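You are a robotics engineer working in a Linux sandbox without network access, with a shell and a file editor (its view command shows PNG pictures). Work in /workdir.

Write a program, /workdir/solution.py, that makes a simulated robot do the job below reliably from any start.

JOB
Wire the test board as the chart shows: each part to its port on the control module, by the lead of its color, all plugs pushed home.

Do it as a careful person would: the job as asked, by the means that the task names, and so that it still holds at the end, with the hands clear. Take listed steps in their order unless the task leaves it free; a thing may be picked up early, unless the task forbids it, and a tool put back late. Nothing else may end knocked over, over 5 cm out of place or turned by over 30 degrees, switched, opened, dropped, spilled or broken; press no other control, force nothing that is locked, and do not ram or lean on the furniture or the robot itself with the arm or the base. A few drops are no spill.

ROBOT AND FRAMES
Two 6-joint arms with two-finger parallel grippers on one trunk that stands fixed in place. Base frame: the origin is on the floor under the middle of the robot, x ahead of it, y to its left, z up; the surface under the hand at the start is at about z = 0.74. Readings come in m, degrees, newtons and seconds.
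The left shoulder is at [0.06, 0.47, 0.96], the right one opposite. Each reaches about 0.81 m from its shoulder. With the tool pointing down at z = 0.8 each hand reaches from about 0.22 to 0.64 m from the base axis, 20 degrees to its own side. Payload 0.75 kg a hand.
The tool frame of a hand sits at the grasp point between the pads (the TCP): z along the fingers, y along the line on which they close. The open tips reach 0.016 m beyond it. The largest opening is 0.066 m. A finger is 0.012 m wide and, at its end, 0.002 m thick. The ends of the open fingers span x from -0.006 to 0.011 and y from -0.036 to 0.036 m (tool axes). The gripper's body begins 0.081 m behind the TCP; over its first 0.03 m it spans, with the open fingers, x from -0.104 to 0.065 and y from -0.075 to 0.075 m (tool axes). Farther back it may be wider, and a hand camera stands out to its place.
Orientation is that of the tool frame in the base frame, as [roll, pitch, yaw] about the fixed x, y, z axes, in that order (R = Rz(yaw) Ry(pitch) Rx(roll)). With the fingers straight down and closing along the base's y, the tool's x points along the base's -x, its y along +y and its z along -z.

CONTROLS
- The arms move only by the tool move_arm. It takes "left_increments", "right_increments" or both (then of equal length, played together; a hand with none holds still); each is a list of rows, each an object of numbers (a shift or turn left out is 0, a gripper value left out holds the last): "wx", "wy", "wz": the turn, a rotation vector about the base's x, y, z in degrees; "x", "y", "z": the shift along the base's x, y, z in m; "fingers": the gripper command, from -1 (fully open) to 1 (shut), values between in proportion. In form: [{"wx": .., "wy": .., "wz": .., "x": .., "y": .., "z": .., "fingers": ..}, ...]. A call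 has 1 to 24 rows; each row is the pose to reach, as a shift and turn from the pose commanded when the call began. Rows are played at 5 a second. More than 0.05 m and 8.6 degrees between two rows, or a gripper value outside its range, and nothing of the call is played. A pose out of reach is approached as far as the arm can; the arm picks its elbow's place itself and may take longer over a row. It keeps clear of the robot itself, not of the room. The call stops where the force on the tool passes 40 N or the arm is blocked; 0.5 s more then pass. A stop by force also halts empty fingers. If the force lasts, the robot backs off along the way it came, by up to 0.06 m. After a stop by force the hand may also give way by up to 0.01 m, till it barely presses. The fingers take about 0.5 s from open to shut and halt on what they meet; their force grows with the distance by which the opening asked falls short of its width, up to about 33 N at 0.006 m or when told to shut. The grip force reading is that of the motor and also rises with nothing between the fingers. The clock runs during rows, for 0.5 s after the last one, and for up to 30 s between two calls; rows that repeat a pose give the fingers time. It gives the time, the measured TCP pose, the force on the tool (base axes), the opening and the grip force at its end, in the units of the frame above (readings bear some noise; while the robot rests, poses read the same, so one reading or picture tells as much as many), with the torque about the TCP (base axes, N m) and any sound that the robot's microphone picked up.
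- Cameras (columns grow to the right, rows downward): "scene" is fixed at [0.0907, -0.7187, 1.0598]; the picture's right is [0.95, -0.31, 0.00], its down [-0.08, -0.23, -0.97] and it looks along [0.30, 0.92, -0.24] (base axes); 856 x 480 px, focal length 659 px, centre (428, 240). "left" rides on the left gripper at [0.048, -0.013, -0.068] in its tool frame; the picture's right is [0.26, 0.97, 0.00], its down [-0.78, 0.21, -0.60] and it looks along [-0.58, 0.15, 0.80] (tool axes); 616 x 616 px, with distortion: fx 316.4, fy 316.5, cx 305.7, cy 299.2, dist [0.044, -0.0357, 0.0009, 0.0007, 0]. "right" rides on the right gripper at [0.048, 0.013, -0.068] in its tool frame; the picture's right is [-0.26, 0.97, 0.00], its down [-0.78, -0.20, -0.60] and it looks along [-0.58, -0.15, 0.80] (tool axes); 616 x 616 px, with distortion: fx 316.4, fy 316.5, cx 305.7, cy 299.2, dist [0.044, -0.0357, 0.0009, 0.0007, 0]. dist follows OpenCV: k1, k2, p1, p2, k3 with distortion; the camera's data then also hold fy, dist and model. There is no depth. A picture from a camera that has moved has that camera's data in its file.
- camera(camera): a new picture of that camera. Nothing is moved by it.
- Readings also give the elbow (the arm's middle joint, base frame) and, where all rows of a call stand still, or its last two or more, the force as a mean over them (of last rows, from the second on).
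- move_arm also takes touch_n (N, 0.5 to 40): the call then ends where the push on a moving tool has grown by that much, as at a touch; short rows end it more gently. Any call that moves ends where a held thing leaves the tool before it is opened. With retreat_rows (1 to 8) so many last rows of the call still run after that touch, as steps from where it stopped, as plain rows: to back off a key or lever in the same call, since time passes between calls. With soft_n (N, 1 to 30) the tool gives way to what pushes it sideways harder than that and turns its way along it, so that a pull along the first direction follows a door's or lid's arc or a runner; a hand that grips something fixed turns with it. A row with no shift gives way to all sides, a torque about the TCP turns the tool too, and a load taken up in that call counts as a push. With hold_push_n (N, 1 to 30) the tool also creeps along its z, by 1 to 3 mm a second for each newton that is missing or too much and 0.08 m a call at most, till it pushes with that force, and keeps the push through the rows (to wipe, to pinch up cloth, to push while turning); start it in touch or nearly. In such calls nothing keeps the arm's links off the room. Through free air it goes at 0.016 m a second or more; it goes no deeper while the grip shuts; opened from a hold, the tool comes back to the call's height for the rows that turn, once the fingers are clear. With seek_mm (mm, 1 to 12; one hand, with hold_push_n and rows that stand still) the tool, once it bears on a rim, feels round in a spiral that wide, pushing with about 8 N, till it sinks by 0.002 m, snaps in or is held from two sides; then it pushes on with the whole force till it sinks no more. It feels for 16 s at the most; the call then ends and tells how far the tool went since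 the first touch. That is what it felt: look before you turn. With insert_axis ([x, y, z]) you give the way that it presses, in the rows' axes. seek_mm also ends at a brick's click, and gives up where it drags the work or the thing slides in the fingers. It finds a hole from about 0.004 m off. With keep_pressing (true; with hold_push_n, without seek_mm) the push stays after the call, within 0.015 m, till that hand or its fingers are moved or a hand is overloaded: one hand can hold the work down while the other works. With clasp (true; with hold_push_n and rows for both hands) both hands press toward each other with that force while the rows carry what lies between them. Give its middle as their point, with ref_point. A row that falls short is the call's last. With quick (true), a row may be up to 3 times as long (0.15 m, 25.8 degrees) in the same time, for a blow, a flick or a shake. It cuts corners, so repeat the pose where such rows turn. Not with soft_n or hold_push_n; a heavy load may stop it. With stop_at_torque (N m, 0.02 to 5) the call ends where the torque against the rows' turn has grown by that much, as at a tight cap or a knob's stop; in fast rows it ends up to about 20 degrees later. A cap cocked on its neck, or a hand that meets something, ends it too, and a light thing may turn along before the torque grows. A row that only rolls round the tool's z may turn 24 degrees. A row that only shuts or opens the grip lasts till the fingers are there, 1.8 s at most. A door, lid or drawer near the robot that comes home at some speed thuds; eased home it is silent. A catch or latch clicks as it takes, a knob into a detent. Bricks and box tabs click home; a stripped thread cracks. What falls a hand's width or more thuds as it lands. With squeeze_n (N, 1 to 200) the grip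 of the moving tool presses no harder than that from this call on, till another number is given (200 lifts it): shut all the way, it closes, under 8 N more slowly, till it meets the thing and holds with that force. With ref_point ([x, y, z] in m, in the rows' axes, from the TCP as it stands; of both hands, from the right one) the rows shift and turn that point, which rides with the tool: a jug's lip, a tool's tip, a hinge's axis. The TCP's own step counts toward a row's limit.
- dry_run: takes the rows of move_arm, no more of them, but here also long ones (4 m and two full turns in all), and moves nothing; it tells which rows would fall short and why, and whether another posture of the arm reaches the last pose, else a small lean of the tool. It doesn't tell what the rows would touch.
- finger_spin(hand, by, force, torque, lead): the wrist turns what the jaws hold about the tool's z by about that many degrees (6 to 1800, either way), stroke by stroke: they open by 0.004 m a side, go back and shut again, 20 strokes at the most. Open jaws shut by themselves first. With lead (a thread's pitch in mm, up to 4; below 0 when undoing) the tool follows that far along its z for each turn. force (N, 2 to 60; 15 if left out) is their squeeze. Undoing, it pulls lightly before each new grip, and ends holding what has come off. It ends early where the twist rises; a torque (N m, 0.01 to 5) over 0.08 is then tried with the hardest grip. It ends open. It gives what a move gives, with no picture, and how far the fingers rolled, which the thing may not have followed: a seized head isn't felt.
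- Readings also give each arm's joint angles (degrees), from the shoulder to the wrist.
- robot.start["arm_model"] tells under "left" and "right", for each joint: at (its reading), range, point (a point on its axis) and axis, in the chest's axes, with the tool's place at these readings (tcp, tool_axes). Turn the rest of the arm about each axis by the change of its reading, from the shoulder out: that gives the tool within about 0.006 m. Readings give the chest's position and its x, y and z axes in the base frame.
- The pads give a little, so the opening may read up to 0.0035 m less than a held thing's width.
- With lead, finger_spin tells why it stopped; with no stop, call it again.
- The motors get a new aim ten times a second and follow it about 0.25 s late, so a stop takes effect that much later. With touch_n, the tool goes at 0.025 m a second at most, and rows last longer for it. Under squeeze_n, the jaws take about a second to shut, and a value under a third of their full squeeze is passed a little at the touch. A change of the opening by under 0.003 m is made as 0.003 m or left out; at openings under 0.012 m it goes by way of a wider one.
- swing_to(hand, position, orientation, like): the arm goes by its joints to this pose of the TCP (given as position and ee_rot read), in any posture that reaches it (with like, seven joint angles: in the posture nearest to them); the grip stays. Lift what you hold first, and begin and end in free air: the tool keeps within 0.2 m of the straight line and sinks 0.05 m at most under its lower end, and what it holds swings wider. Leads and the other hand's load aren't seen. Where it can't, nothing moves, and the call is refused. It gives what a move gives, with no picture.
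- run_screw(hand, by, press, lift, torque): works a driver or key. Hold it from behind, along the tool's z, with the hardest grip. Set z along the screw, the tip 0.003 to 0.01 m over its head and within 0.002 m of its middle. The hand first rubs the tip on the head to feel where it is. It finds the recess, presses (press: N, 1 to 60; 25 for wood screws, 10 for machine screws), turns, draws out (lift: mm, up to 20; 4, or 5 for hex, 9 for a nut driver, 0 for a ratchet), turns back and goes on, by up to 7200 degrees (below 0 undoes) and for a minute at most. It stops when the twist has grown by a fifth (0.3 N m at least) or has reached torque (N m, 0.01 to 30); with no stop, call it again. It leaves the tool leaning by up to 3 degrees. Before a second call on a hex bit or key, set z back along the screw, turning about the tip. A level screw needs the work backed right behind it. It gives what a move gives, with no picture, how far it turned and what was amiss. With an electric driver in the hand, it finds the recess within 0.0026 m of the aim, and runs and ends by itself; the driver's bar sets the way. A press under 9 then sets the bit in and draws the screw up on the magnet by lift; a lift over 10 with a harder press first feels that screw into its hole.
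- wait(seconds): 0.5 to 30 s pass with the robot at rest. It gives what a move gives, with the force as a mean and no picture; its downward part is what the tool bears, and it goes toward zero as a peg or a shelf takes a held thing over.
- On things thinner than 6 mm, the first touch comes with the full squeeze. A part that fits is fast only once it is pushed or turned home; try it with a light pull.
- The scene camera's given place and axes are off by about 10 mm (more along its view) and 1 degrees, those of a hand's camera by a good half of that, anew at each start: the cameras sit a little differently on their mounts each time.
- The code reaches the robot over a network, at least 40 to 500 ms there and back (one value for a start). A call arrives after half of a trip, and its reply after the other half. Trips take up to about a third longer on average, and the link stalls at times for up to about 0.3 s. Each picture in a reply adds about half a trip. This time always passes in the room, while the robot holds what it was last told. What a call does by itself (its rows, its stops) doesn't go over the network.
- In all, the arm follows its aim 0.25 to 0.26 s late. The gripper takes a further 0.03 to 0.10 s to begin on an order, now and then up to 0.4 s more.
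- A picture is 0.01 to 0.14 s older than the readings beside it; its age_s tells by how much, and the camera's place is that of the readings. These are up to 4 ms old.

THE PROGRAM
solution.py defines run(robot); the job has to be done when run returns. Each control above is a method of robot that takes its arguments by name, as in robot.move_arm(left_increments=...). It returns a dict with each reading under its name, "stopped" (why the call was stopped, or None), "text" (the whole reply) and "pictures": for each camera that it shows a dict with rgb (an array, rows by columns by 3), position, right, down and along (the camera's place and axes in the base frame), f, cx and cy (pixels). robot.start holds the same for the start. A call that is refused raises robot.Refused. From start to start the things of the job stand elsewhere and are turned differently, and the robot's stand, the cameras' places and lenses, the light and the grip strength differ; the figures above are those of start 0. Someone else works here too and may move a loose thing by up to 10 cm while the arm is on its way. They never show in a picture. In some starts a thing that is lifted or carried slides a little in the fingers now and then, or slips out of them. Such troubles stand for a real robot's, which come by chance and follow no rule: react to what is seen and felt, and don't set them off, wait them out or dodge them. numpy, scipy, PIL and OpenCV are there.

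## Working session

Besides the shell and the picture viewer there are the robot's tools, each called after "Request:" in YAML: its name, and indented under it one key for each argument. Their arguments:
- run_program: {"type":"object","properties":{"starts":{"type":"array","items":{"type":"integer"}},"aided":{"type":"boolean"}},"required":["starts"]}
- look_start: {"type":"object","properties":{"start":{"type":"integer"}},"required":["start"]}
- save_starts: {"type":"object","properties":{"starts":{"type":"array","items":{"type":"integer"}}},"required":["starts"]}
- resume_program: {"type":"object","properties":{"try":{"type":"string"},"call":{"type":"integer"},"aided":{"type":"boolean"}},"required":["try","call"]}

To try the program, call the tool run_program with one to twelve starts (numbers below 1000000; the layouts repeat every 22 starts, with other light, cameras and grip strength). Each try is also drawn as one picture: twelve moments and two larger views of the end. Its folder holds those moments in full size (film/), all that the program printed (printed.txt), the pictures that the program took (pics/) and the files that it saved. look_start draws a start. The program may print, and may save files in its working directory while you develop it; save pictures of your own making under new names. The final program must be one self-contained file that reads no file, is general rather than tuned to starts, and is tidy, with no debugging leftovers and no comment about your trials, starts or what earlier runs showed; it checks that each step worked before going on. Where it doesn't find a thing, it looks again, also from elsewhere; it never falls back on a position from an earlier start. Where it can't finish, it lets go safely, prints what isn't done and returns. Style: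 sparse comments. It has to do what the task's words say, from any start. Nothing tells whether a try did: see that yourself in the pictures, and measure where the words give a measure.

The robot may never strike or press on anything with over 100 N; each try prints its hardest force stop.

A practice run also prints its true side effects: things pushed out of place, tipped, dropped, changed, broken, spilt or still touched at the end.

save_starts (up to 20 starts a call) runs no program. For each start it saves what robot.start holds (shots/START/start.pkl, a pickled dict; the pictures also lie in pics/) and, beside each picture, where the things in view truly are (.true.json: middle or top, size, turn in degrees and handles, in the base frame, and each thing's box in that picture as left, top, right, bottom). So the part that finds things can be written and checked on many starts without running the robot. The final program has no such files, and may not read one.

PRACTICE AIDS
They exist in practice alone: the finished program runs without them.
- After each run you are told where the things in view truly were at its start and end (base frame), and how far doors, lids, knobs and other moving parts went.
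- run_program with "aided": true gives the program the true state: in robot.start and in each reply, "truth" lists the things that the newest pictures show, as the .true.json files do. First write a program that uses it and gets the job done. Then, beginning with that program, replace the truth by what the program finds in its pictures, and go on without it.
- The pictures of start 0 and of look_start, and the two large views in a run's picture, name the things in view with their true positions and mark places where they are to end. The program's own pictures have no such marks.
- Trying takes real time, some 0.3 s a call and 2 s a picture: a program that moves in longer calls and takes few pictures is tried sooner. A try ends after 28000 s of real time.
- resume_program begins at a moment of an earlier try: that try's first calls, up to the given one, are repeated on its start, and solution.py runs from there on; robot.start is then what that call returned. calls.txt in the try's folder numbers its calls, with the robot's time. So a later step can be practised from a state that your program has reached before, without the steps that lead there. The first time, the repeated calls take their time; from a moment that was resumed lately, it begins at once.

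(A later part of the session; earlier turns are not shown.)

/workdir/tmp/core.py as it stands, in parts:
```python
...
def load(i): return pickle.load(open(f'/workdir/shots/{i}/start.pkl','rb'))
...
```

```bash
cd /workdir; cat src/j_job.py src/d_plugs.py; cat tmp/hooks.py tmp/build.sh
```

```text
# ---------------------------------------------------------------- the job

def expected_place(bench, colour, name):
    """Where the loose plug for a socket was last seen, drawn after the lead's other end if that is home."""
    side = np.sign(2 * SOCKETS[name] - sum(map(SOCKETS.get, WIRING[colour])))
    place = max(bench.last_seen[colour], key=lambda place: side * place[1], default=None)
    anchor = bench.anchor(colour)
    if place is None or anchor is None:
        return place
    return anchor[:2] + (place - anchor[:2]) * min(1, 0.345 / norm(place - anchor[:2]))


def find_end(bench, errand):
    """A sighting of the loose plug for a socket, well in view: of two, the one on the socket's side."""
    colour = errand.colour
    side = np.sign(SOCKETS[errand.name] - SOCKETS[WIRING[colour][1]])
    found = bench.scan({colour: 1}, errand.hint, errand.hands)[colour]
    if len(found) == 1 and side * np.sin(heading(found[0].plug)) < 0 and errand.arm is None and bench.anchor(colour) is None:
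        found = bench.scan({colour: 2}, errand.hint, errand.hands)[colour] or found
    if not found:
        return None
    if errand.arm is None:
        best = max(found, key=lambda sighting: side * sighting.middle[1])
    else:
        best = min(found, key=lambda sighting: norm(sighting.middle[:2] - errand.hint))
    if best.shows(apply(best.plug, corners([[-75, -28, 0], [15, 28, 0]]) * MM))[1].any():
        again = bench.look_at(best.middle[:2], [colour], errand.hands).get(colour, [])
        best = next((sighting for sighting in again if norm(sighting.middle - best.middle) < 0.03), best)
    return best


def wire(bench, colour):
    """Plug in a lead, at its part first, so that it is pulled and not pushed over the table."""
    for name in WIRING[colour]:
        errand = Errand(bench, colour, name)
        errand.hint = expected_place(bench, colour, name)
        for _ in range(10):
            if name in bench.seated:
                break
            checkpoint(bench)  #D
            sighting = find_end(bench, errand)
            if sighting is None:
                return
            if errand.step(sighting):
                bench.seated[name] = colour
                note("SEATED", colour, name, round(errand.arm.reply["t"]))  #D


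def work(bench):
    """Wire the leads, the one nearest to the board first, until a round of inspection finds all plugs home."""
    order = sorted(WIRING, key=lambda colour: -np.mean([place[0] for place in bench.last_seen[colour]] or [0]))
    doubts = dict.fromkeys(SOCKETS, 0)
    for _ in range(4):
        for colour in order:
            wire(bench, colour)
        checkpoint(bench)  #D
        doubted = [name for name in SOCKETS if name in bench.seated and doubts[name] < 2
                   and not Errand(bench, bench.seated[name], name).inspect()]
        note("DOUBTED", doubted)  #D
        for name in doubted:
            doubts[name] = doubts[name] + 1 if name in bench.seated else 0
        if not doubted and len(bench.seated) == len(SOCKETS):
            return


def run(robot):
    bench = Bench(robot)
    try:
        bench.calibrate()
        bench.last_seen = {colour: [sighting.middle[:2] for sighting in found]
                           for colour, found in bench.scan(dict.fromkeys(WIRING, 2)).items()}
        work(bench)
    except (Failed, robot.Refused) as why:
        print("Stopped:", why)
    for arm in bench.arms.values():
        bench.park(arm)
    missing = [f"{colour} to {name}" for colour, names in WIRING.items() for name in names if name not in bench.seated]
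    print("Not done: " + ", ".join(missing) if missing else "All ten plugs are home.")

# ---------------------------------------------------------------- plugs
# A plug's frame: origin in the middle of its front face, x along its nose, z up. Sizes in mm.

BODY = np.array([[-28.0, -9, -8], [0, 9, 8]])
NOSE = np.array([[0.0, -6.3, -3.15], [10, 6.3, 3.15]])
BOOT_END, BOOT_RADII, ROUNDING = -36.0, (4.1, 3.0), 1.2
MIDDLE = np.array([-14, 0, 0]) * MM
COLOURED, DARK, WHITE = 0, 1, 2
POSTURES = ((8, 0, 0), (9, 90, 0), (14, 0, 0), (13, 0, 15), (13, 0, -15), (14, 90, 0), (22, 0, 0), (19, 0, 30),
            (19, 0, -30), (14, 90, 15), (14, 90, -15), (13, 30, 0), (13, -30, 0), (13, 60, 0), (13, -60, 0))
CONTRASTS = {"red": (0.54, -1, 0.46), "green": (-0.65, 1, -0.3), "blue": (-0.5, 0, 0.8), "yellow": (0, 0.68, -0.8)}


def outline(eye, box, rounding, layer):
    """The edges of a rounded box that are its outline from the eye."""
    box = box + [[rounding], [-rounding]]
    facing = np.array([eye < box[0], eye > box[1]])
    rows = []
    for axis, s, t in itertools.product(range(3), (0, 1), (0, 1)):
        j, k = (axis + 1) % 3, (axis + 2) % 3
        if facing[s, j] != facing[t, k]:
            ends = box.copy()
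            ends[:, j], ends[:, k] = box[s, j], box[t, k]
            rows += edge(*ends, box.mean(0) - ends.mean(0), 0.8, 1.2, rounding, 1, layer, layer)
    return rows


def plug_edges(T):
    eye = inv(T)[:3, 3] / MM
    rows = outline(eye, BODY, ROUNDING, COLOURED) + outline(eye, NOSE, 0.8, WHITE)
    toward = np.arctan2(eye[2], eye[1])
    spokes = [np.array([0, np.cos(toward + a), np.sin(toward + a)]) for a in np.arange(-90, 91, 22.5) * DEG]
    for s in (spokes[0], spokes[-1]):
        rows += edge([BODY[0, 0], 0, 0] + BOOT_RADII[0] * s, [BOOT_END, 0, 0] + BOOT_RADII[1] * s, -s,
                     0.8, 1.0, 0, 1, DARK, DARK)
    if eye[0] < BODY[0, 0]:
        rows += [np.r_[([BODY[0, 0], 0, 0] + BOOT_RADII[0] * s) * MM, np.cross(s, [1, 0, 0]), -s, 0, 1, DARK, DARK]
                 for s in spokes[1:-1]]
    E = np.array(rows)
    hidden = behind(eye * MM, E[:, :3], [BODY * MM]) & (E[:, 12] != COLOURED)
    tail = np.array([[BOOT_END - 12, -4.5, -4.5], [BODY[0, 0], 4.5, 4.5]])
    hidden |= behind(eye * MM, E[:, :3], [tail * MM, NOSE * MM]) & (E[:, 12] == COLOURED)
    return E[~hidden]


def colourfulness(rgb, colour):
    """About 1 on plastic of that colour; 0 or less on wood, black and the other colours."""
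    r, g, b = np.moveaxis(np.log(np.maximum(rgb, 0) + 12), -1, 0)
    red, blue = r - g, b - g
    if colour == "red":
        return (red + 0.7 * blue) / 0.9
    if colour == "green":
        return (-red - 0.35 * blue - 0.6 * np.maximum(blue, 0) - 0.5 * np.maximum(-blue - 0.7, 0)) / 0.7
    if colour == "blue":
        return (blue - 0.5 * red) / 0.75
    if colour == "yellow":
        return (-blue - 0.25 - 1.2 * np.maximum(np.abs(red - 0.18) - 0.1, 0)) / 0.9
    return 0.8 * (b - 4.8) + 2 * (0.3 - np.hypot(red, blue))


def plug_images(view, colour):
    """Images in which the body, the boot and the nose stand out. A white body may also be lighter or darker."""
    if colour == "white":
        bodies = [0.9 * view.rgb.min(2) - 0.4 * view.rgb.max(2), 0.25 * view.rgb.mean(2), -0.25 * view.rgb.mean(2)]
    else:
        bodies = [view.rgb @ np.float32(CONTRASTS[colour])]
    return np.array([[body, -0.5 * view.rgb.max(2), 0.5 * view.rgb.min(2)] for body in bodies])


def corners(box):
    return np.array(list(itertools.product(*np.array(box).T)))


def is_plug(fit):
    """Whether the body's outline was found, and a boot or a nose with it."""
    found, seen = np.array([fit.share_of(layer) for layer in (COLOURED, DARK, WHITE)]).T
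    return bool(seen[0] > 45 and found[0] > 0.6 * seen[0] and found[1:].sum() > max(6, 0.45 * seen[1:].sum()))


def merit(fit):
    return fit.count * (fit.share - 0.3)


def lying(place, yaw, roll=0.0, pitch=0.0):
    return flat(*place, yaw) @ turn("y", pitch) @ turn("x", roll) @ pose(p=-MIDDLE)


def plug_at(view, images, slope, place, headings, radius, roll, pitch, give):
    """Fit of a plug that lies with its middle near a place, with one of these headings."""
    best, to_camera = [], inv(view.T)
    scale = view.focal[0] / apply(to_camera, place)[2]
    steps = np.linspace(-radius, radius, 2 * min(10, int(radius * scale / 1.5) + 1) + 1) * scale
    shifts = np.array(list(itertools.product(steps, steps)))
    middle = view.pixels(apply(to_camera, place))
    for yaw in headings:
        T = to_camera @ lying(place, yaw, roll, pitch)
        edges = plug_edges(T)
        u, n, _ = project_edges(view, edges, T)
        score = edge_score(slope, edges, u + shifts[:, None], n, 4)
        best.append((score.max(), yaw, shifts[score.argmax()]))
    _, yaw, offset = max(best, key=lambda b: b[0])
    prior = to_camera @ lying(view.on_level([middle + offset], place[2])[0], yaw, roll, pitch)
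    reach = float(np.clip(2 * MM * scale, 2.5, 8))
    spread = np.array([2 * give * DEG, 2 * give * DEG, 10 * DEG, 5 * MM, 5 * MM, min(5, 2.5 * give) * MM])
    spread = spread[[0, 2, 1, 3, 5, 4]] if abs(roll) > 45 * DEG else spread
    return Fit(view, images, plug_edges, prior, spread, (reach, 0.7 * reach, max(2, 0.5 * reach), 2), 1.2, None, MIDDLE)


def plug_near(view, images, slope, place, table, headings, radius):
    """The best fit near a place: flat on the table, on its side, or propped up on something."""
    def worth(fit):
        return fit.share * min(fit.count, 60) * (1 + 0.2 * is_plug(fit)) * (1 + 0.08 * (fit in fits[:2]))

    pixel = view.pixels(apply(inv(view.T), place))
    fits = []
    for height, roll, pitch in POSTURES:
        middle = view.on_level([pixel], table + height * MM)[0]
        fits.append(plug_at(view, images, slope, middle, headings, radius, roll * DEG, pitch * DEG, 1 if height < 10 else 4))
        if len(fits) in (2, 6) and any(fit.share > 0.82 and is_plug(fit) for fit in fits):
            break
    return max(fits, key=worth)


def held_edges(T):
    """The edges of a plug in the fingers: not its nose, nor the one that the nearer finger hides."""
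    E = plug_edges(T)
    hidden = (E[:, 1] * np.sign(inv(T)[1, 3]) > 0.007) & (E[:, 2] < 0) & (np.abs(E[:, 3]) > 0.5)
    return E[~hidden & (E[:, 12] != WHITE)]


def held_plug(view, colour, prior, pad):
    """Fit of the plug between the fingers, where it can slide and pitch about the pads."""
    def fit_from(T):
        return Fit(view, images, held_edges, T, [0.5 * DEG, 5 * DEG, 0.5 * DEG, 2 * MM, 0.3 * MM, 1.5 * MM],
                   (4, 3, 2, 2), 1.2, None, pad)

    view = copy.copy(view)
    view.blocked = np.zeros_like(view.blocked)
    images = plug_images(view, colour)
    slope, fits = slopes(view, images), [fit_from(prior)]
    for pitches, reach in ((range(-12, 13, 4), 6), (range(-56, 57, 7), 14)):
        steps = np.linspace(-reach, reach, 19) * MM
        slips = np.array([[x, 0, z] for x in steps for z in steps])
        best = []
        for pitch in pitches:
            T = prior @ about(pad, turn("y", pitch * DEG))
            edges = held_edges(T)
            u = view.pixels(apply(T, edges[:, :3] + slips[:, None]))
            score = edge_score(slope, edges, u, project_edges(view, edges, T)[1], 4)
            best.append((score.max(), T @ pose(p=slips[score.argmax()])))
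        fits += [fit_from(T) for _, T in sorted(best, key=lambda b: -b[0])[:3]]
        if max(fit.share for fit in fits) > 0.78:
            break
    return max(fits, key=lambda fit: fit.share * min(fit.count, 50))


def seated_plug(view, colour, socket):
    """Fit of a plug that sticks in a socket (camera frame); None if there is none."""
    def model(T):
        edges = plug_edges(T)
        return edges[edges[:, 12] != WHITE]

    images = plug_images(view, colour)
    fits = [Fit(view, images, model, socket @ shift(-out * MM),
                [1 * DEG, 2 * DEG, 1.5 * DEG, 3 * MM, 0.5 * MM, 0.5 * MM], (4, 3, 2, 2), 1.2)
            for out in (0, 3, 6)]
    fit = max(fits, key=merit)
    return fit if fit.share > 0.5 and fit.count > 30 else None


class Map:
    """The bench from above, a pixel to the millimetre."""

    LOW, SIZE = np.array([0.10, -0.45]), (560, 1120)

    @classmethod
    def of(cls, view, image, z):
        X = np.dstack([*(np.indices(cls.SIZE) * MM + cls.LOW[:, None, None]), np.full(cls.SIZE, z)])
        X = apply(inv(view.T), X[::4, ::4])
        u = np.where(X[..., 2:] > 0.02, view.pixels(X), -999).astype(np.float32)
        u = cv2.warpAffine(u, np.float32([[4, 0, 0], [0, 4, 0]]), cls.SIZE[::-1], borderMode=cv2.BORDER_REPLICATE)
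        return cv2.remap(image, u, None, cv2.INTER_LINEAR)

    @classmethod
    def place(cls, cell):
        return cls.LOW + np.asarray(cell) * MM

    @classmethod
    def cell(cls, place):
        return np.clip(np.round((np.asarray(place)[..., :2] - cls.LOW) / MM).astype(int), 0, np.array(cls.SIZE) - 1)


def coloured(view, colour):
    return (cv2.GaussianBlur(colourfulness(view.rgb, colour), (0, 0), 0.8) > 0.42) & (view.blocked == 0)


def find_plugs(view, colour, table, mask):
    """Fits of the plugs that lie on the table, given the pixels of their colour."""
    plan = Map.of(view, mask.astype(np.uint8) * 255, table + 0.011) > 127
    cores = cv2.erode(plan.astype(np.uint8), disc(5))
    count, _, stats, centres = cv2.connectedComponentsWithStats(cores)
    blobs = [i for i in range(1, count) if 12 < stats[i, cv2.CC_STAT_AREA] < 1500]
    if not blobs:
        return []
    images = plug_images(view, colour)
    slope = slopes(view, images)
    fits = [plug_near(view, images, slope, np.r_[Map.place(centres[i][::-1]), table + 0.011], table,
                      np.arange(0, 360, 12) * DEG, 0.009) for i in blobs[:8]]
    return [fit for fit in fits if is_plug(fit)]


class Sighting:
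    """A loose plug in one picture, with the masks of the leads around it."""

    def __init__(self, view, fit, masks, colour):
        self.view, self.T, self.plug, self.own = view, fit.T, view.T @ fit.T, masks[colour]
        self.middle = apply(self.plug, MIDDLE)
        nose = view.hull(apply(fit.T, corners(NOSE) * MM), 4)
        whole = view.hull(apply(fit.T, np.r_[corners(BODY), corners([[-48, -5, -5], [-28, 5, 5]])] * MM), 4)
        self.others = [cv2.dilate(np.uint8(mask & ~((nose > 0) & (each == "white")) & ~((whole > 0) & (each == colour))), disc(1))
                       for each, mask in masks.items()]

    def shows(self, X):
        """For points in the room: which leads show in their place, and which points can't be seen."""
        u = self.view.pixels(apply(inv(self.view.T), X))
        hidden = ~self.view.sees(u) | behind(inv(self.T)[:3, 3], apply(inv(self.plug), X), [BODY * MM], 0)
        return np.array([nearest(mask, u) > 0 for mask in self.others]), hidden

    def cable(self, table):
        """Rows of length, x, y and angle along the cable, from the boot on, where it is in sight."""
        plan = cv2.GaussianBlur(Map.of(self.view, np.float32(self.own), table + 0.005), (0, 0), 1)
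        place, angle, rows = apply(self.plug, [BOOT_END * MM, 0, 0])[:2], heading(self.plug) + np.pi, []
        turns = np.arange(-24, 25, 3) * DEG
        for length in np.arange(1, 41) * 5 * MM:
            ways = np.c_[np.cos(angle + turns), np.sin(angle + turns)]
            score = np.mean([plan[tuple(Map.cell(place + s * MM * ways).T)] for s in range(4, 19, 2)], 0)
            best = (score - 0.3 * np.abs(turns)).argmax()
            place, angle = place + 5 * MM * ways[best], angle + turns[best]
            if length > 0.012 and score[best] > 0.4 and plan[tuple(Map.cell(place))] > 0.3:
                rows.append((length, *place, angle))
        return rows


def crowding(sightings, plug, X):
    """How much of other leads may lie at these points (plug's frame), going by all the pictures of the plug.

    Beside the plug the pictures tell little of a lead's height, and most lie low.
    """
    middle = sightings[-1].middle
    shown, possible = False, True
    for each in sightings:
        same_height = each.view.on_level([each.view.pixels(apply(each.T, MIDDLE))], middle[2])[0]
        leads, hidden = each.shows(apply(plug, X) + same_height - middle)
        shown, possible = shown | (leads & ~hidden), possible & (leads | hidden)
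    weights = np.select([np.abs(X[:, 1]) < 0.006, X[:, 2] < -0.001], [3, 1.5], 0.25)
    return float(weights @ (shown & possible).any(0))

# ---- development hooks
import pickle as _pk, traceback as _tb
np.set_printoptions(suppress=True,precision=1,linewidth=200,floatmode='maxprec')
LOG=[]; U=np.array([57.3,57.3,57.3,1e3,1e3,1e3]); _JOB=[]; _OUT=[]
def note(*a): _OUT.append(' '.join(map(str,a)))
def show(P):
    m=apply(P,MIDDLE)*1e3; e=Rotation.from_matrix(P[:3,:3]).as_euler('xyz',degrees=True)
    return '(%.0f %.0f %.0f | r%.0f p%.0f h%.0f)'%(*m,*e)
class Spy:
    def __init__(s,robot): s.r=robot; s.start=robot.start; s.Refused=robot.Refused; s.n=0; s.np=0
    def __getattr__(s,name):
        def call(**kw):
            r=getattr(s.r,name)(**kw); s.n+=1
            e={k:v for k,v in r.items() if k!='pictures'}
            if name=='camera':
                p=dict(r['pictures'][kw['camera']]); p['png']=cv2.imencode('.jpg',p.pop('rgb'),[1,97,cv2.IMWRITE_JPEG_SAMPLING_FACTOR,cv2.IMWRITE_JPEG_SAMPLING_FACTOR_444])[1]; e['pic']=p
                if _JOB and kw['camera']!='scene':
                    j=_JOB[0]; a=j.arms[kw['camera']]
                    e['ctx']=dict(state=j.survey.state.copy(),mount=a.mount,gains=a.gains,opening=a.opening,seated=dict(j.seated),nominal=a.nominal,side=a.side,caller=[f.name for f in _tb.extract_stack()[-6:-1]])
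                note(f'      [call {s.n} pic {s.np} {kw["camera"]}]'); s.np+=1
            else:
                extra=[l for l in r['text'].split('\n') if l.startswith(('heard','stopped')) or 'reach' in l or 'since' in l or 'left the' in l]
                if extra: note(f'      [call {s.n}]',' | '.join(x[:150] for x in extra))
            LOG.append((name,kw,e)); return r
        return call
_init=Bench.__init__
def _new(s,robot): _init(s,robot); _JOB[:]=[s]
Bench.__init__=_new
STATES={}
def checkpoint(b):
    import zlib
    STATES[len(LOG)]=zlib.compress(_pk.dumps(dict(state=b.survey.state.tolist(),cov=b.survey.cov.tolist(),seated=dict(b.seated),parked=set(b.parked),last_seen={c:[P.tolist() for P in v] for c,v in b.last_seen.items()},clutter={c:np.packbits(m).tobytes() for c,m in b.clutter.items()},arms={s:{k:np.array(getattr(a,k)).tolist() for k in ('mount','gains','nominal','slack','dead_band')} for s,a in b.arms.items()})))
    note('  checkpoint',len(LOG))
_run=run
def run(robot):
    spy=Spy(robot)
    try: _run(spy)
    except Exception: note(_tb.format_exc()); print(_tb.format_exc())
    finally:
        _pk.dump(LOG,open('log.pkl','wb')); _pk.dump(STATES,open('states.pkl','wb')); open('trace.txt','w').write('\n'.join(_OUT)+'\n')
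        print(' ; '.join(l for l in _OUT if l.startswith('FAILED'))[:600])
#!/bin/bash
# usage: build.sh [extra.py]  (dev build)   |   build.sh final
cd /workdir
if [ "$1" = final ]; then cat src/[a-y]_*.py | grep -v '#D$' > solution.py; else cat src/[a-y]_*.py "$@" tmp/hooks.py > solution.py; fi
python3 -m py_compile solution.py
```

```bash
cd /workdir; cat tmp/tr.py tmp/mv.py tmp/logv.py tmp/topv.py tmp/ed.py tmp/sum.py tmp/mkstate.py; python3 tmp/tr.py 017_start9 250 480 | cut -c1-220
```

```text
import sys,re,glob
# usage: tr.py run from_call to_call
f=glob.glob(f'/workdir/runs/{sys.argv[1]}/trace.txt')[0]; a,b=int(sys.argv[2]),int(sys.argv[3]); n=0; pic=''
for l in open(f):
    l=l.rstrip(); m=re.match(r'\s+\[call (\d+)( pic (\d+) (\w))?',l)
    if m: n=int(m[1])
    if m and m[2]: pic=f'{n}/p{m[3]}{m[4]}'; continue
    if a<=n<=b:
        l=re.sub(r'array\(|\)\)$|\s+(?=[,\]])','',l); l=re.sub(r'\s+',' ',l); l=l.replace('the force on the tool passed its limit','LIMIT').replace(' tool went since the first touch',' went').replace('; the commanded pose','|')
        l=re.sub(r'\(the readings.*','',l); l=re.sub(r'\|[^|]*(measured|lies|is now).*','',l) if 'call' in l else l
        if l.endswith('[]'): continue
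        print(pic,l[:170]); pic=''
import sys,pickle,cv2,numpy as np,glob
# usage: mv.py cols scale run:idx,idx ...   (hand pictures from several runs)
cols=int(sys.argv[1]); sc=float(sys.argv[2]); ims=[]
for a in sys.argv[3:]:
    run,idx=a.split(':'); L=pickle.load(open(f'/workdir/runs/{run}/log.pkl','rb')); P=[e['pic'] for n,k,e in L if n=='camera']
    for i in map(int,idx.split(',')):
        im=cv2.imdecode(P[i]['png'],1)[...,::-1].copy(); im=np.clip(im[:400]*1.25,0,255).astype(np.uint8)
        im=cv2.resize(im,None,fx=sc,fy=sc,interpolation=cv2.INTER_AREA); cv2.putText(im,f'{run[9:]}/{i}',(5,20),0,.6,(0,0,255),2); ims.append(im)
ims+= [np.zeros_like(ims[0])]*(-len(ims)%cols)
cv2.imwrite('/workdir/tmp/v.png',np.vstack([np.hstack(ims[i:i+cols]) for i in range(0,len(ims),cols)]))
import sys,pickle,cv2,numpy as np
# usage: logv.py run n cols scale idx...
run=sys.argv[1]; cols=int(sys.argv[2]); sc=float(sys.argv[3]); idx=[int(a) for a in sys.argv[4:]]
import glob
L=pickle.load(open(glob.glob(f'/workdir/runs/{run}*/log.pkl')[0],'rb'))
P=[e['pic'] for n,k,e in L if n=='camera']
ims=[]
for i in idx:
    im=cv2.imdecode(P[i]['png'],1)[...,::-1].copy()
    if im.shape[:2]!=(616,616): im=cv2.resize(im,(616,345)); im=np.vstack([im,np.zeros((271,616,3),np.uint8)])
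    im=cv2.resize(im,None,fx=sc,fy=sc,interpolation=cv2.INTER_AREA); cv2.putText(im,str(i),(5,20),0,.7,(0,0,255),2); ims.append(im)
ims+= [np.zeros_like(ims[0])]*(-len(ims)%cols)
cv2.imwrite('/workdir/tmp/v.png',np.vstack([np.hstack(ims[i:i+cols]) for i in range(0,len(ims),cols)]))
# topv.py run cols idx... : pictures mapped onto the table (x up, y left)
exec(open('/workdir/tmp/ds.py').read())
import sys
P=pics(sys.argv[1]); ims=[]
for i in map(int,sys.argv[3:]):
    v=mkview(P[i]); im=Map.of(v,u8(v,1.1),v.table+0.012).copy()
    for x in np.arange(-.35,.01,.05):
        for y in np.arange(-.3,.31,.05):
            c=Map.cell(apply(v.board,[x,y,0])); cv2.circle(im,(int(c[1]),int(c[0])),2 if abs(y)>.01 else 3,(255,0,255),-1)
    c=Map.cell(v.board[:3,3]); im=np.ascontiguousarray(im[max(0,c[0]-370):c[0]+30,max(0,c[1]-360):c[1]+360][::-1,::-1]); im=cv2.resize(im,(720,400))
    cv2.putText(im,str(i),(5,20),0,.7,(255,0,0),2); ims.append(im)
save('tmp/v.png',grid(ims,int(sys.argv[2])))
def sub(f,old,new):
    s=open(f).read(); assert s.count(old)==1,(f,old[:50],s.count(old)); open(f,'w').write(s.replace(old,new))
def between(f,a,b,new):
    s=open(f).read(); i=s.index(a); j=s.index(b,i) if b else len(s); open(f,'w').write(s[:i]+new+s[j:])
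A,B,C,D,E,F,G,H,I,J=['/workdir/src/'+n+'.py' for n in 'a_geom b_edges c_models d_plugs e_arm f_room g_plan h_bench i_errand j_job'.split()]
import sys,re,glob
for d in sys.argv[1:]:
  for f in sorted(glob.glob(f'/workdir/runs/{d}*/trace.txt')):
    out=[]; n=0
    for l in open(f):
        s=l.strip(); m=re.match(r'\[call (\d+)',s)
        if m: n=m[1]
        if s.startswith('take'):
            p=s.split(')')[1].split(); out.append(f'{n}:{s.split()[1][0]}{p[0][0]}{p[1]}')
        elif s.startswith('tug'): out.append('TUG')
        elif s.startswith('retilt'): out.append('RT%s>%s'%tuple(s.split()[1:3]))
        elif s.startswith('spot'): out.append('sp')
        elif s.startswith('roll '): out.append('ROLL')
        elif s.startswith('draped') and int(s.split()[1])>200: out.append('DRAPED')
        elif s.startswith('FAILED'): out.append('FAIL(%s)'%' '.join(s.split()[-3:]))
        elif s.startswith('SEATED'): out.append('|')
        elif s.startswith('DOUBTED') and s!='DOUBTED []': out.append(s)
        elif m and ('pop' in s or 'thud' in s or 'stopped' in s or 'left the' in s): out.append('<%s %s>'%(n,re.sub(r'\[call \d+\] ','',s)[:40]))
        elif 'Traceback' in s: out.append('CRASH')
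    print(f.split('/')[-2],' '.join(out))
# mkstate.py RUN CALL -> tmp/state.py with restore(robot) from the last checkpoint up to that call
import sys,pickle,base64
S=pickle.load(open(f'/workdir/runs/{sys.argv[1]}/states.pkl','rb')); k=max(c for c in S if c<=int(sys.argv[2])); print('checkpoint',k)
open('/workdir/tmp/state.py','w').write('_S=%r\n'%base64.b64encode(S[k])+'''
def restore(robot):
    import zlib,base64
    S=_pk.loads(zlib.decompress(base64.b64decode(_S)))
    robot.start=dict(robot.start,pictures={s:dict(rgb=np.zeros((4,4,3)),f=1,cx=0,cy=0,right=[1,0,0],down=[0,1,0],along=[0,0,1],position=[0,0,0]) for s in ('left','right')})
    b=Bench(robot); b.survey.state=np.array(S['state']); b.survey.cov=np.array(S['cov']); b.seated=S['seated']; b.parked=S['parked']
    b.last_seen={c:[np.array(P) for P in v] for c,v in S['last_seen'].items()}
    b.clutter={c:np.unpackbits(np.frombuffer(m,np.uint8)).reshape(Map.SIZE)>0 for c,m in S['clutter'].items()}
    for i,(s,a) in enumerate(b.arms.items()):
        for k,v in S['arms'][s].items(): setattr(a,k,np.array(v))
        a.offsets=b.survey.state[6*i:6*i+6]
    return b
def run(robot):
    bench=restore(robot); work(bench)
    for arm in bench.arms.values(): bench.park(arm)
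    print(bench.seated)
''')
250/p65l  in hand 0.9 [(51, 59), (21, 21)] [-0. 0.9 -0.2 1.4 -0.1 -0.6]
  draped 0
  pad [-17. 0. 4.9] ease 8.0
  pad [-17. 0. 4.9] ease 8.0
252/p66l  in hand 0.88 [(49, 59), (21, 21)] [-0.2 2. 0.3 -0.1 0.1 0.8]
  board (142, 0.67, (15, 25)) plug [ -0.5 2.4 0.3 -38.5 -0.2 -1.3]
  pad [-17. -0. 3.4] ease 8.0
254/p67l  in hand 0.9 [(51, 59), (21, 21)] [-0.2 0.5 0.2 -0.3 0. 0.1]
  board (149, 0.8, (20, 20)) plug [ -0.5 0.6 0.4 -27.1 -2.3 1.7]
256/p68l  in hand 0.89 [(50, 59), (21, 21)] [-0.2 -0. 0. -0.1 -0. 0.1]
  board (145, 0.81, (16, 16)) plug [ -0.3 -0.1 -0.2 -20.3 -0.7 0.6]
  press 5 [3.5 0.1 0.2] [ 0.2 0.1 -0.3] [-8.4, 4.8, 2.8] 46.1
  press 6 [5.5 0.1 0.1] [ 0.1 -0.3 -0.3] [-8.5, 3.6, -0.9] 46.3
  press 11 [ 8.5 -0.5 -0.1] [ 0.4 -0.1 -0.3] [-16.1, 4.1, 1.2] 46.8
  [call 261] heard: snap
  press 16 [11.2 -0.1 0.] [ 0.2 -0.2 -0.] [-20.8, 3.6, 0.3] 47.0
  press 18 [11.2 -0.3 0.] [ 0.1 -0.1 0.] [-18.6, -0.9, -7.8] 47.0
 SEATED red port 3 463
  checkpoint 265
267/p69l  look left [238. -23.] -10 {}
269/p70l  look left [246. -70.] -10 {}
271/p71l  look left [326. -30.] 0 {'yellow': ['(438 106 752 | r92 p-6 h-128)']}
273/p72l  look left [438. 106.] -10 {'yellow': ['(443 108 747 | r89 p0 h-126)']}
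  take yellow (443 108 747 | r89 p0 h-126) left 0 for door switch
276/p73l  refit 0.82 True (447 112 748 | r91 p5 h-125) [ 4. 3.8 -0.1]
  place (0.0, -10, (10.5, 0.03, 0)) (23.75, 0)
278/p74l  refit 0.86 True (447 111 746 | r90 p4 h-126) [-0.2 -0.2 -1.2]
  miss [-1.9 -0.4 -0.7] [1.7, -2.6, 3.1]
  grip 0.0148
  spot (402 59 746 | r0 p0 h-106) -3.0
  roll 50 8.0
  roll 100 8.0
  roll 115 2.4
  roll 60 8.0
  checkpoint 288
291/p75l  look left [396. 51.] -10 {'yellow': ['(420 44 748 | r90 p0 h-107)']}
  take yellow (420 44 748 | r90 p0 h-107) left 30 for door switch
294/p76l  refit 0.93 True (424 45 745 | r89 p4 h-107) [ 4.3 1.4 -3.6]
  place (0.0, 30, (None, 0.03, 0)) (0.0, 30)
296/p77l  refit 0.93 True (424 46 746 | r89 p4 h-107) [0.3 0.8 0.5]
  miss [-0.6 -0.9 1.6] [-4.5, 4.8, 3.0]
  grip 0.015
  spot (342 194 746 | r0 p0 h-127) -15.0
  roll 50 8.0
  [call 300] left hand out of reach, approached as far as the arm can: row 6 (row 6: joint 6 at its end (1 is at the shoulder); short by 0.003 m and 6.0 degrees)
  roll 100 -3.0
  roll 115 -0.2
  roll 60 2.7
  [call 301] left hand out of reach, approached as far as the arm can: row 1 (row 1: joint 6 at its end (1 is at the shoulder); short by 0.01 m and 7.0 degrees)
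  [call 302] left hand out of reach, approached as far as the arm can: row 1 (row 1: joint 6 at its end (1 is at the shoulder); short by 0.009 m and 5.0 degrees)
  checkpoint 304
307/p78l  look left [340. 198.] -10 {'yellow': ['(284 332 746 | r91 p-0 h97)', '(372 168 746 | r0 p0 h158)']}
309/p79l  look left [372. 168.] -10 {'yellow': ['(284 333 746 | r92 p-0 h98)', '(372 168 746 | r-0 p0 h159)']}
  take yellow (372 168 746 | r-0 p0 h159) left 30 for door switch
312/p80l  refit 0.86 True (377 167 746 | r-1 p2 h159) [ 4.7 -1.1 -0.3]
  place (1.0, 30, (10.5, 0.03, 0)) (18.75, 30)
314/p81l  refit 0.78 True (377 167 745 | r-1 p1 h159) [-0.3 0.2 -0.2]
  miss [-1.5 1.5 0.5] [8.4, -6.2, -4.1]
  grip 0.0168
318/p82l  in hand 0.86 [(48, 59), (21, 21)] [-0. -0.1 0.1 -1. 0.2 0.5]
  draped 0
  pad [-9.5 -0.2 -0.] ease 4.6
  pad [-9.5 -0.2 -0.] ease 4.6
321/p83l  in hand 0.85 [(47, 59), (21, 21)] [ 0. 0.9 -0.4 0. 0. -0.5]
  board (169, 0.81, (20, 30)) plug [ -0.9 1.9 -1.3 -37.1 -1.6 2.8]
  pad [-9.5 -0.3 0.3] ease 4.6
323/p84l  in hand 0.89 [(49, 58), (21, 21)] [ 0.1 0.3 -0.2 -0.3 -0.2 0.1]
  board (160, 0.81, (4, 12)) plug [ 0.5 0.3 0.1 -28.1 -1.4 3.3]
325/p85l  in hand 0.87 [(48, 58), (21, 21)] [ 0. -0.2 -0.2 0.2 -0. -0.1]
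  board (156, 0.81, (3, 13)) plug [ 0.3 -0.1 -0.4 -20.3 -0.7 -0.3]
  press 5 [ 2.9 -0.4 0.5] [ 0. -0.2 -0.3] [-7.2, 4.5, 1.2] 64.4
  press 6 [ 5.1 -0.3 0.9] [-0.1 -0.4 -0.3] [-7.4, 5.7, -1.5] 64.5
  press 11 [ 7. -0.7 0.6] [-0.2 -0.5 -0.2] [-19.8, 11.1, 4.3] 64.9
  [call 330] heard: snap
  press 16 [11.1 -0.5 0.9] [-0. -0.6 -0.3] [-18.8, 5.9, 0.3] 65.3
  press 18 [11.3 -0.6 0.8] [ 0.1 -0.5 -0.2] [-20.3, 2.8, 3.2] 65.5
 SEATED yellow door switch 595
  checkpoint 334
336/p86l  look left [275. 315.] -10 {'yellow': ['(272 295 747 | r90 p1 h129)']}
  take yellow (272 295 747 | r90 p1 h129) left 10 for port 5
339/p87l  refit 0.94 True (275 296 748 | r91 p-0 h130) [2.4 1. 1.4]
  place (0.0, 10, (None, 0.03, 0)) (0.0, 10)
341/p88l  refit 0.95 True (275 296 748 | r91 p-1 h130) [-0.1 0.3 0.1]
  miss [-1.4 2.1 0.8] [1.4, -1.3, 2.6]
  grip 0.0148
  spot (281 224 746 | r0 p0 h150) 0
  roll 50 8.0
  [call 347] left hand out of reach, approached as far as the arm can: row 2 (row 2: joint 6 at its end (1 is at the shoulder); short by 0.002 m and 5.0 degrees)
  roll 100 8.0
  [call 348] left hand out of reach, approached as far as the arm can: row 1 (row 1: joint 6 at its end (1 is at the shoulder); short by 0.01 m and 6.0 degrees)
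  roll 115 1.3
  [call 349] left hand out of reach, approached as far as the arm can: row 1 (row 1: joint 6 at its end (1 is at the shoulder); short by 0.009 m and 6.0 degrees)
  roll 60 8.0
  [call 350] left hand out of reach, approached as far as the arm can: row 1 (row 1: joint 6 at its end (1 is at the shoulder); short by 0.006 m and 6.0 degrees)
  [call 351] left hand out of reach, approached as far as the arm can: row 1 (row 1: joint 6 at its end (1 is at the shoulder); short by 0.011 m and 6.0 degrees)
  checkpoint 353
356/p89l  look left [281. 227.] -10 {'yellow': ['(298 230 747 | r90 p1 h-147)']}
  take yellow (298 230 747 | r90 p1 h-147) left 20 for port 5
359/p90l  refit 0.95 True (302 230 748 | r90 p-1 h-146) [ 4.1 -0. 1.3]
  place (6.0, 25, (None, 0.0245, 0)) (55.0, 20)
361/p91l  refit 0.89 True (302 230 748 | r90 p-2 h-147) [-0.1 0.2 0.2]
  miss [-1.9 2.1 -0.1] [2.6, -0.6, 3.6]
  grip 0.015
  spot (296 179 746 | r0 p0 h-146) -9.4
  roll 50 8.0
  [call 365] left hand out of reach, approached as far as the arm can: row 6 (row 6: joint 6 at its end (1 is at the shoulder); short by 0.002 m and 6.0 degrees)
  roll 100 8.0
  [call 366] left hand out of reach, approached as far as the arm can: row 1 (row 1: joint 6 at its end (1 is at the shoulder); short by 0.012 m and 7.0 degrees)
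  roll 115 6.5
  [call 367] left hand out of reach, approached as far as the arm can: row 1 (row 1: joint 6 at its end (1 is at the shoulder); short by 0.01 m and 6.0 degrees)
  roll 60 8.0
  [call 368] left hand out of reach, approached as far as the arm can: row 1 (row 1: joint 6 at its end (1 is at the shoulder); short by 0.009 m and 4.0 degrees)
  [call 369] left hand out of reach, approached as far as the arm can: row 1 (row 1: joint 6 at its end (1 is at the shoulder); short by 0.009 m and 5.0 degrees)
  checkpoint 371
374/p92l  look left [295. 183.] -10 {'yellow': ['(274 218 745 | r87 p0 h-129)']}
  take yellow (274 218 745 | r87 p0 h-129) left 20 for port 5
377/p93l  refit 0.99 True (278 219 747 | r90 p-1 h-128) [4.7 1.2 2.]
  place (8.25, 20, (None, 0.0245, 0)) (34.0, 20)
379/p94l  refit 0.98 True (278 219 747 | r89 p-1 h-128) [-0.2 -0.3 0.3]
  miss [ 0.5 -0.7 0.5] [-2.8, 2.8, 2.7]
  grip 0.0148
  spot (296 179 746 | r0 p0 h-148) -4.4
  roll 50 8.0
  [call 383] left hand out of reach, approached as far as the arm can: row 6 (row 6: joint 6 at its end (1 is at the shoulder); short by 0.001 m and 5.0 degrees)
  roll 100 6.2
  [call 384] left hand out of reach, approached as far as the arm can: row 1 (row 1: joint 6 at its end (1 is at the shoulder); short by 0.015 m and 7.0 degrees)
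  roll 115 3.8
  [call 385] left hand out of reach, approached as far as the arm can: row 1 (row 1: joint 6 at its end (1 is at the shoulder); short by 0.011 m and 6.0 degrees)
  roll 60 8.0
  [call 386] left hand out of reach, approached as far as the arm can: row 1 (row 1: joint 6 at its end (1 is at the shoulder); short by 0.006 m and 6.0 degrees)
  [call 387] left hand out of reach, approached as far as the arm can: row 1 (row 1: joint 6 at its end (1 is at the shoulder); short by 0.01 m and 5.0 degrees)
  checkpoint 389
392/p95l  look left [294. 182.] -10 {'yellow': ['(279 216 746 | r87 p1 h-137)']}
  take yellow (279 216 746 | r87 p1 h-137) left 20 for port 5
395/p96l  refit 0.92 True (283 217 747 | r90 p-1 h-136) [4.5 0.5 2.2]
  place (5.0, 30, (None, 0.0245, 0)) (32.5, 20)
397/p97l  refit 0.98 True (283 216 748 | r90 p-2 h-137) [ 0. -0.4 0.4]
  miss [-1.6 2.6 -0.4] [2.4, -0.8, 3.7]
  miss [-0.1 -0.8 0.6] [-3.6, 2.1, 2.5]
  grip 0.015
  spot (296 179 747 | r0 p0 h-137) -15.0
  roll 50 8.0
  [call 402] left hand out of reach, approached as far as the arm can: row 6 (row 6: joint 6 at its end (1 is at the shoulder); short by 0.003 m and 7.0 degrees)
  roll 100 5.0
  [call 403] left hand out of reach, approached as far as the arm can: row 1 (row 1: joint 6 at its end (1 is at the shoulder); short by 0.012 m and 7.0 degrees)
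  roll 115 5.9
  [call 404] left hand out of reach, approached as far as the arm can: row 1 (row 1: joint 6 at its end (1 is at the shoulder); short by 0.01 m and 6.0 degrees)
  roll 60 8.0
  [call 405] left hand out of reach, approached as far as the arm can: row 1 (row 1: joint 6 at its end (1 is at the shoulder); short by 0.009 m and 4.0 degrees)
  [call 406] left hand out of reach, approached as far as the arm can: row 1 (row 1: joint 6 at its end (1 is at the shoulder); short by 0.01 m and 5.0 degrees)
  checkpoint 408
411/p98l  look left [298. 183.] -10 {'yellow': ['(276 213 746 | r87 p0 h-133)']}
  take yellow (276 213 746 | r87 p0 h-133) left 20 for port 5
414/p99l  refit 0.91 True (280 214 747 | r90 p-1 h-132) [4.9 0.5 1.6]
  place (5.25, 30, (None, 0.0245, 0)) (30.75, 20)
416/p100l  refit 0.98 True (280 213 747 | r89 p-2 h-133) [-0.3 -0.4 0.3]
  miss [-2.4 1.4 0.1] [2.1, -0.3, 2.4]
  grip 0.0148
  spot (296 179 747 | r0 p0 h-132) -15.0
  roll 50 8.0
  [call 420] left hand out of reach, approached as far as the arm can: row 6 (row 6: joint 6 at its end (1 is at the shoulder); short by 0.003 m and 7.0 degrees)
  roll 100 -2.2
  roll 115 1.6
  [call 421] left hand out of reach, approached as far as the arm can: row 1 (row 1: joint 6 at its end (1 is at the shoulder); short by 0.014 m and 7.0 degrees)
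  roll 60 1.2
  [call 422] left hand out of reach, approached as far as the arm can: row 1 (row 1: joint 6 at its end (1 is at the shoulder); short by 0.007 m and 6.0 degrees)
  [call 423] left hand out of reach, approached as far as the arm can: row 1 (row 1: joint 6 at its end (1 is at the shoulder); short by 0.009 m and 5.0 degrees)
  checkpoint 425
428/p101l  look left [295. 186.] -10 {'yellow': ['(275 213 746 | r88 p0 h-132)']}
  take yellow (275 213 746 | r88 p0 h-132) left 20 for port 5
431/p102l  refit 0.97 True (279 214 747 | r90 p-1 h-131) [4.7 0.9 2.1]
  place (5.5, 30, (None, 0.0245, 0)) (34.25, 20)
433/p103l  refit 0.99 True (280 214 747 | r89 p-2 h-131) [ 0.1 -0.5 0.3]
  miss [-2.5 2. 0.1] [0.1, 0.3, 2.7]
  miss [ 1.5 -2. 0.2] [-4.0, 1.9, 2.4]
  grip 0.015
  spot (311 179 747 | r0 p0 h-131) -15.0
  roll 50 8.0
  [call 438] left hand out of reach, approached as far as the arm can: row 6 (row 6: joint 6 at its end (1 is at the shoulder); short by 0.003 m and 7.0 degrees)
  roll 100 -3.3
  roll 115 0.1
  [call 439] left hand out of reach, approached as far as the arm can: row 1 (row 1: joint 6 at its end (1 is at the shoulder); short by 0.014 m and 7.0 degrees)
  roll 60 1.2
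  [call 440] left hand out of reach, approached as far as the arm can: row 1 (row 1: joint 6 at its end (1 is at the shoulder); short by 0.007 m and 6.0 degrees)
  [call 441] left hand out of reach, approached as far as the arm can: row 1 (row 1: joint 6 at its end (1 is at the shoulder); short by 0.009 m and 5.0 degrees)
  checkpoint 443
446/p104l  look left [311. 185.] -10 {'yellow': ['(282 221 745 | r87 p1 h-120)']}
  take yellow (282 221 745 | r87 p1 h-120) left 20 for port 5
449/p105l  refit 1.0 True (287 222 746 | r90 p-0 h-119) [4.6 0.7 1.6]
  place (2.0, 40, (None, 0.0245, 0)) (18.0, 20)
451/p106l  refit 0.97 True (287 221 747 | r89 p-0 h-120) [ 0.4 -0.8 0.7]
  miss [ 0. 1.3 -0.3] [-1.9, 1.9, 2.9]
  grip 0.0148
  spot (296 179 747 | r0 p0 h-119) -27.8
  roll 50 3.7
  [call 455] left hand out of reach, approached as far as the arm can: row 5 (row 5: joint 6 at its end (1 is at the shoulder); short by 0.003 m and 5.0 degrees)
  roll 100 -7.2
  roll 115 -2.5
  roll 60 -3.9
  [call 456] left hand out of reach, approached as far as the arm can: row 1 (row 1: joint 6 at its end (1 is at the shoulder); short by 0.007 m and 5.0 degrees)
  checkpoint 458
461/p107l  look left [296. 191.] -10 {'yellow': ['(267 208 746 | r89 p1 h-107)']}
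  take yellow (267 208 746 | r89 p1 h-107) left 20 for port 5
463/p108l  refit 0.99 True (271 211 746 | r90 p0 h-106) [ 4.4 3. -0.2]
  place (5.5, 25, (None, 0.0245, 0)) (23.5, 20)
465/p109l  refit 0.98 True (272 210 746 | r89 p-0 h-107) [ 0.4 -0.3 0.3]
  miss [ 1.9 -1.7 1.] [0.3, -0.1, 2.0]
  grip 0.015
  spot (401 284 747 | r0 p0 h-127) -9.4
  roll 50 8.0
  [call 469] left hand out of reach, approached as far as the arm can: row 6 (row 6: joint 6 at its end (1 is at the shoulder); short by 0.001 m and 5.0 degrees)
  roll 100 8.0
  [call 470] left hand out of reach, approached as far as the arm can: row 1 (row 1: joint 6 at its end (1 is at the shoulder); short by 0.015 m and 7.0 degrees)
  roll 115 8.0
  [call 471] left hand out of reach, approached as far as the arm can: row 1 (row 1: joint 6 at its end (1 is at the shoulder); short by 0.01 m and 6.0 degrees)
  roll 60 8.0
  [call 472] left hand out of reach, approached as far as the arm can: row 1 (row 1: joint 6 at its end (1 is at the shoulder); short by 0.006 m and 6.0 degrees)
  [call 473] left hand out of reach, approached as far as the arm can: row 1 (row 1: joint 6 at its end (1 is at the shoulder); short by 0.01 m and 5.0 degrees)
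  checkpoint 475
478/p110l  look left [398. 287.] -10 {'yellow': ['(411 269 754 | r76 p5 h174)']}
  take yellow (411 269 754 | r76 p5 h174) left 20 for port 5
```

```bash
cd /workdir; python3 - <<'E'
import pickle
S=pickle.load(open('shots/0/start.pkl','rb'))
for s in ('left',):
    m=S['arm_model'][s]
    print(m if not isinstance(m,dict) else {k:v for k,v in m.items()})
L=pickle.load(open('runs/017_start9/log.pkl','rb'))
for i in list(range(283,289))+list(range(298,304))+list(range(344,353)):
    n,k,e=L[i-1]
    if n=='move_arm': print(i,len(k['left_increments']),e['left_joint angles'],e['left_position'],e['left_opening'])
E
cat tmp/ds.py
```

```text
{'at': [13.41, 7.15, 0.01, 81.94, -0.11, 91.76, 13.26], 'range': [[-175.0, 175.0], [-104.0, 70.0], [0.0, 0.0], [2.0, 178.0], [-175.0, 175.0], [-105.0, 126.0], [-175.0, 175.0]], 'point': [[0.06, 0.47, -0.048], [0.06, 0.47, 0.0], [0.06, 0.47, 0.0], [0.1538, 0.4476, 0.2903], [0.3483, 0.4013, 0.2934], [0.4456, 0.3781, 0.295], [0.4441, 0.3787, 0.1903]], 'axis': [[0.0, 0.0, -1.0], [0.2319, 0.9727, 0.0], [0.0, 0.0, 0.0], [0.2319, 0.9727, 0.0], [-0.9726, 0.2318, -0.0159], [0.2318, 0.9728, 0.002], [0.014, -0.0054, 0.9999]], 'slides': [False, False, False, False, False, False, False], 'tcp': [0.4429, 0.3792, 0.0953], 'tool_axes': [[-0.9999, 0.0017, 0.0132], [0.0017, 1.0, 0.0054], [-0.0132, 0.0054, -0.9999]]}
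283 10 [71.8, 47.7, 0.0, 101.2, -118.0, 86.3, 62.8] [0.3843, 0.0466, 0.8981] 0.015
284 4 [70.0, 56.3, 0.0, 95.4, -125.4, 100.1, 67.6] [0.3848, 0.0474, 0.8979] 0.015
285 11 [68.9, 40.2, 0.0, 99.7, -90.2, 51.2, 35.2] [0.3899, 0.0469, 0.8256] 0.0148
286 7 [68.8, 47.8, 0.0, 98.0, -94.5, 51.6, 42.7] [0.3903, 0.0508, 0.7733] 0.0148
287 4 [68.8, 47.8, 0.0, 98.0, -94.5, 51.6, 42.7] [0.3904, 0.0506, 0.7734] 0.0398
288 4 [74.2, 42.1, 0.0, 104.2, -90.2, 54.4, 42.9] [0.3455, 0.0553, 0.7964] 0.0398
298 4 [39.7, 49.7, 0.0, 75.8, 36.6, 49.0, -93.2] [0.4243, 0.0511, 0.7594] 0.015
299 14 [29.8, 26.9, 0.0, 110.3, 35.8, 54.2, -124.3] [0.3386, 0.2009, 0.8053] 0.015
300 10 [27.6, 18.4, 0.0, 129.6, 74.0, 35.3, -174.8] [0.3363, 0.2006, 0.8167] 0.015
301 7 [27.5, 18.2, 0.0, 129.7, 74.3, 35.3, -175.2] [0.3371, 0.2007, 0.8176] 0.015
302 7 [27.5, 18.2, 0.0, 129.7, 74.3, 35.3, -175.2] [0.337, 0.2007, 0.8176] 0.015
303 4 [27.3, 18.1, 0.0, 129.8, 74.8, 35.2, -175.7] [0.3378, 0.2011, 0.8179] 0.0399
344 24 [42.5, 13.5, 0.0, 122.8, -0.9, 53.9, 15.9] [0.2827, 0.2691, 0.8243] 0.0148
345 24 [46.1, 17.3, 0.0, 116.1, 1.6, 55.8, -159.5] [0.2873, 0.2272, 0.8254] 0.015
346 4 [46.2, 19.4, 0.0, 116.9, 1.9, 53.5, -167.6] [0.2837, 0.229, 0.8092] 0.015
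347 10 [43.4, 18.3, 0.0, 118.1, 8.2, 52.1, -175.1] [0.2838, 0.2275, 0.8126] 0.015
348 17 [43.4, 17.9, 0.0, 118.4, 8.5, 51.9, -175.1] [0.2831, 0.2274, 0.8139] 0.015
349 20 [43.3, 17.7, 0.0, 118.5, 9.2, 51.9, -175.4] [0.2826, 0.2262, 0.8147] 0.015
350 10 [43.3, 17.3, 0.0, 118.6, 9.5, 51.9, -175.4] [0.2817, 0.2254, 0.8168] 0.015
351 10 [43.3, 17.2, 0.0, 119.0, 10.0, 51.7, -175.4] [0.2795, 0.2258, 0.816] 0.015
352 4 [43.3, 17.2, 0.0, 119.0, 10.0, 51.9, -175.4] [0.2791, 0.226, 0.8163] 0.0399
exec(open('/workdir/tmp/core.py').read())
import re
U=np.array([57.3,57.3,57.3,1e3,1e3,1e3])
def note(*a): pass
class FakeArm: pass
def pics(run):
    L=pickle.load(open(f'/workdir/runs/{run}/log.pkl','rb')); return [e for n,k,e in L if n=='camera']
def mkview(e,block=True):
    c=e['ctx']; p=dict(e['pic']); p['rgb']=cv2.imdecode(p['png'],1); v=View(p,c['gains'])
    read=inverse(c['side'],v.T@c['nominal']); i=6*(c['side']=='right')
    v.tool=forward(c['side'],read+c['state'][i:i+6]); v.T=v.tool@inv(c['mount']); v.mount=c['mount']
    v.board=flat(*c['state'][12:]); v.table=c['state'][14]-SOCKET_HEIGHT; v.seated=c['seated']
    if block:
        for body in finger_bodies(c['opening']): v.blocked|=v.hull(apply(c['mount'],body),4)
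    return v
def events(run):
    """(pic index, line, colour, take line)"""
    out=[]; pic=None; take=None
    for l in open(f'/workdir/runs/{run}/trace.txt'):
        m=re.match(r'\s+\[call (\d+) pic (\d+)',l)
        if m: pic=int(m[2]); continue
        if l.startswith(' take'): take=l.strip()
        out.append((pic,l.strip(),take))
    return out
def parse(s):
    m=re.search(r'\((-?\d+) (-?\d+) (-?\d+) \| r(-?\d+) p(-?\d+) h(-?\d+)\)',s); a=np.array(m.groups(),float)
    return pose(Rotation.from_euler('xyz',a[3:],degrees=True).as_matrix(),a[:3]*MM)@pose(p=-MIDDLE)
def show(P):
    m=apply(P,MIDDLE)*1e3; e=Rotation.from_matrix(P[:3,:3]).as_euler('xyz',degrees=True)
    return '(%.0f %.0f %.0f | r%.0f p%.0f h%.0f)'%(*m,*e)
def tile(view,fit,T=None,size=150,sc=2.4,text='',img=None):
    c=view.pixels(apply(fit.T if T is None else T,MIDDLE)); x0,y0=np.clip(c-size/2,0,616-size).astype(int)
    im=cv2.resize((u8(view) if img is None else img)[y0:y0+size,x0:x0+size],None,fx=sc,fy=sc,interpolation=cv2.INTER_CUBIC)
    if fit is not None:
        u=project_edges(view,fit.edges,fit.T)[0]
        for q,g in zip(u,fit.good): cv2.circle(im,tuple(np.round((q-[x0,y0]+.5)*sc-.5).astype(int)),1,(0,255,0) if g else (255,0,255),-1)
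    cv2.putText(im,text,(3,16),0,.5,(255,255,255),1); return im
```

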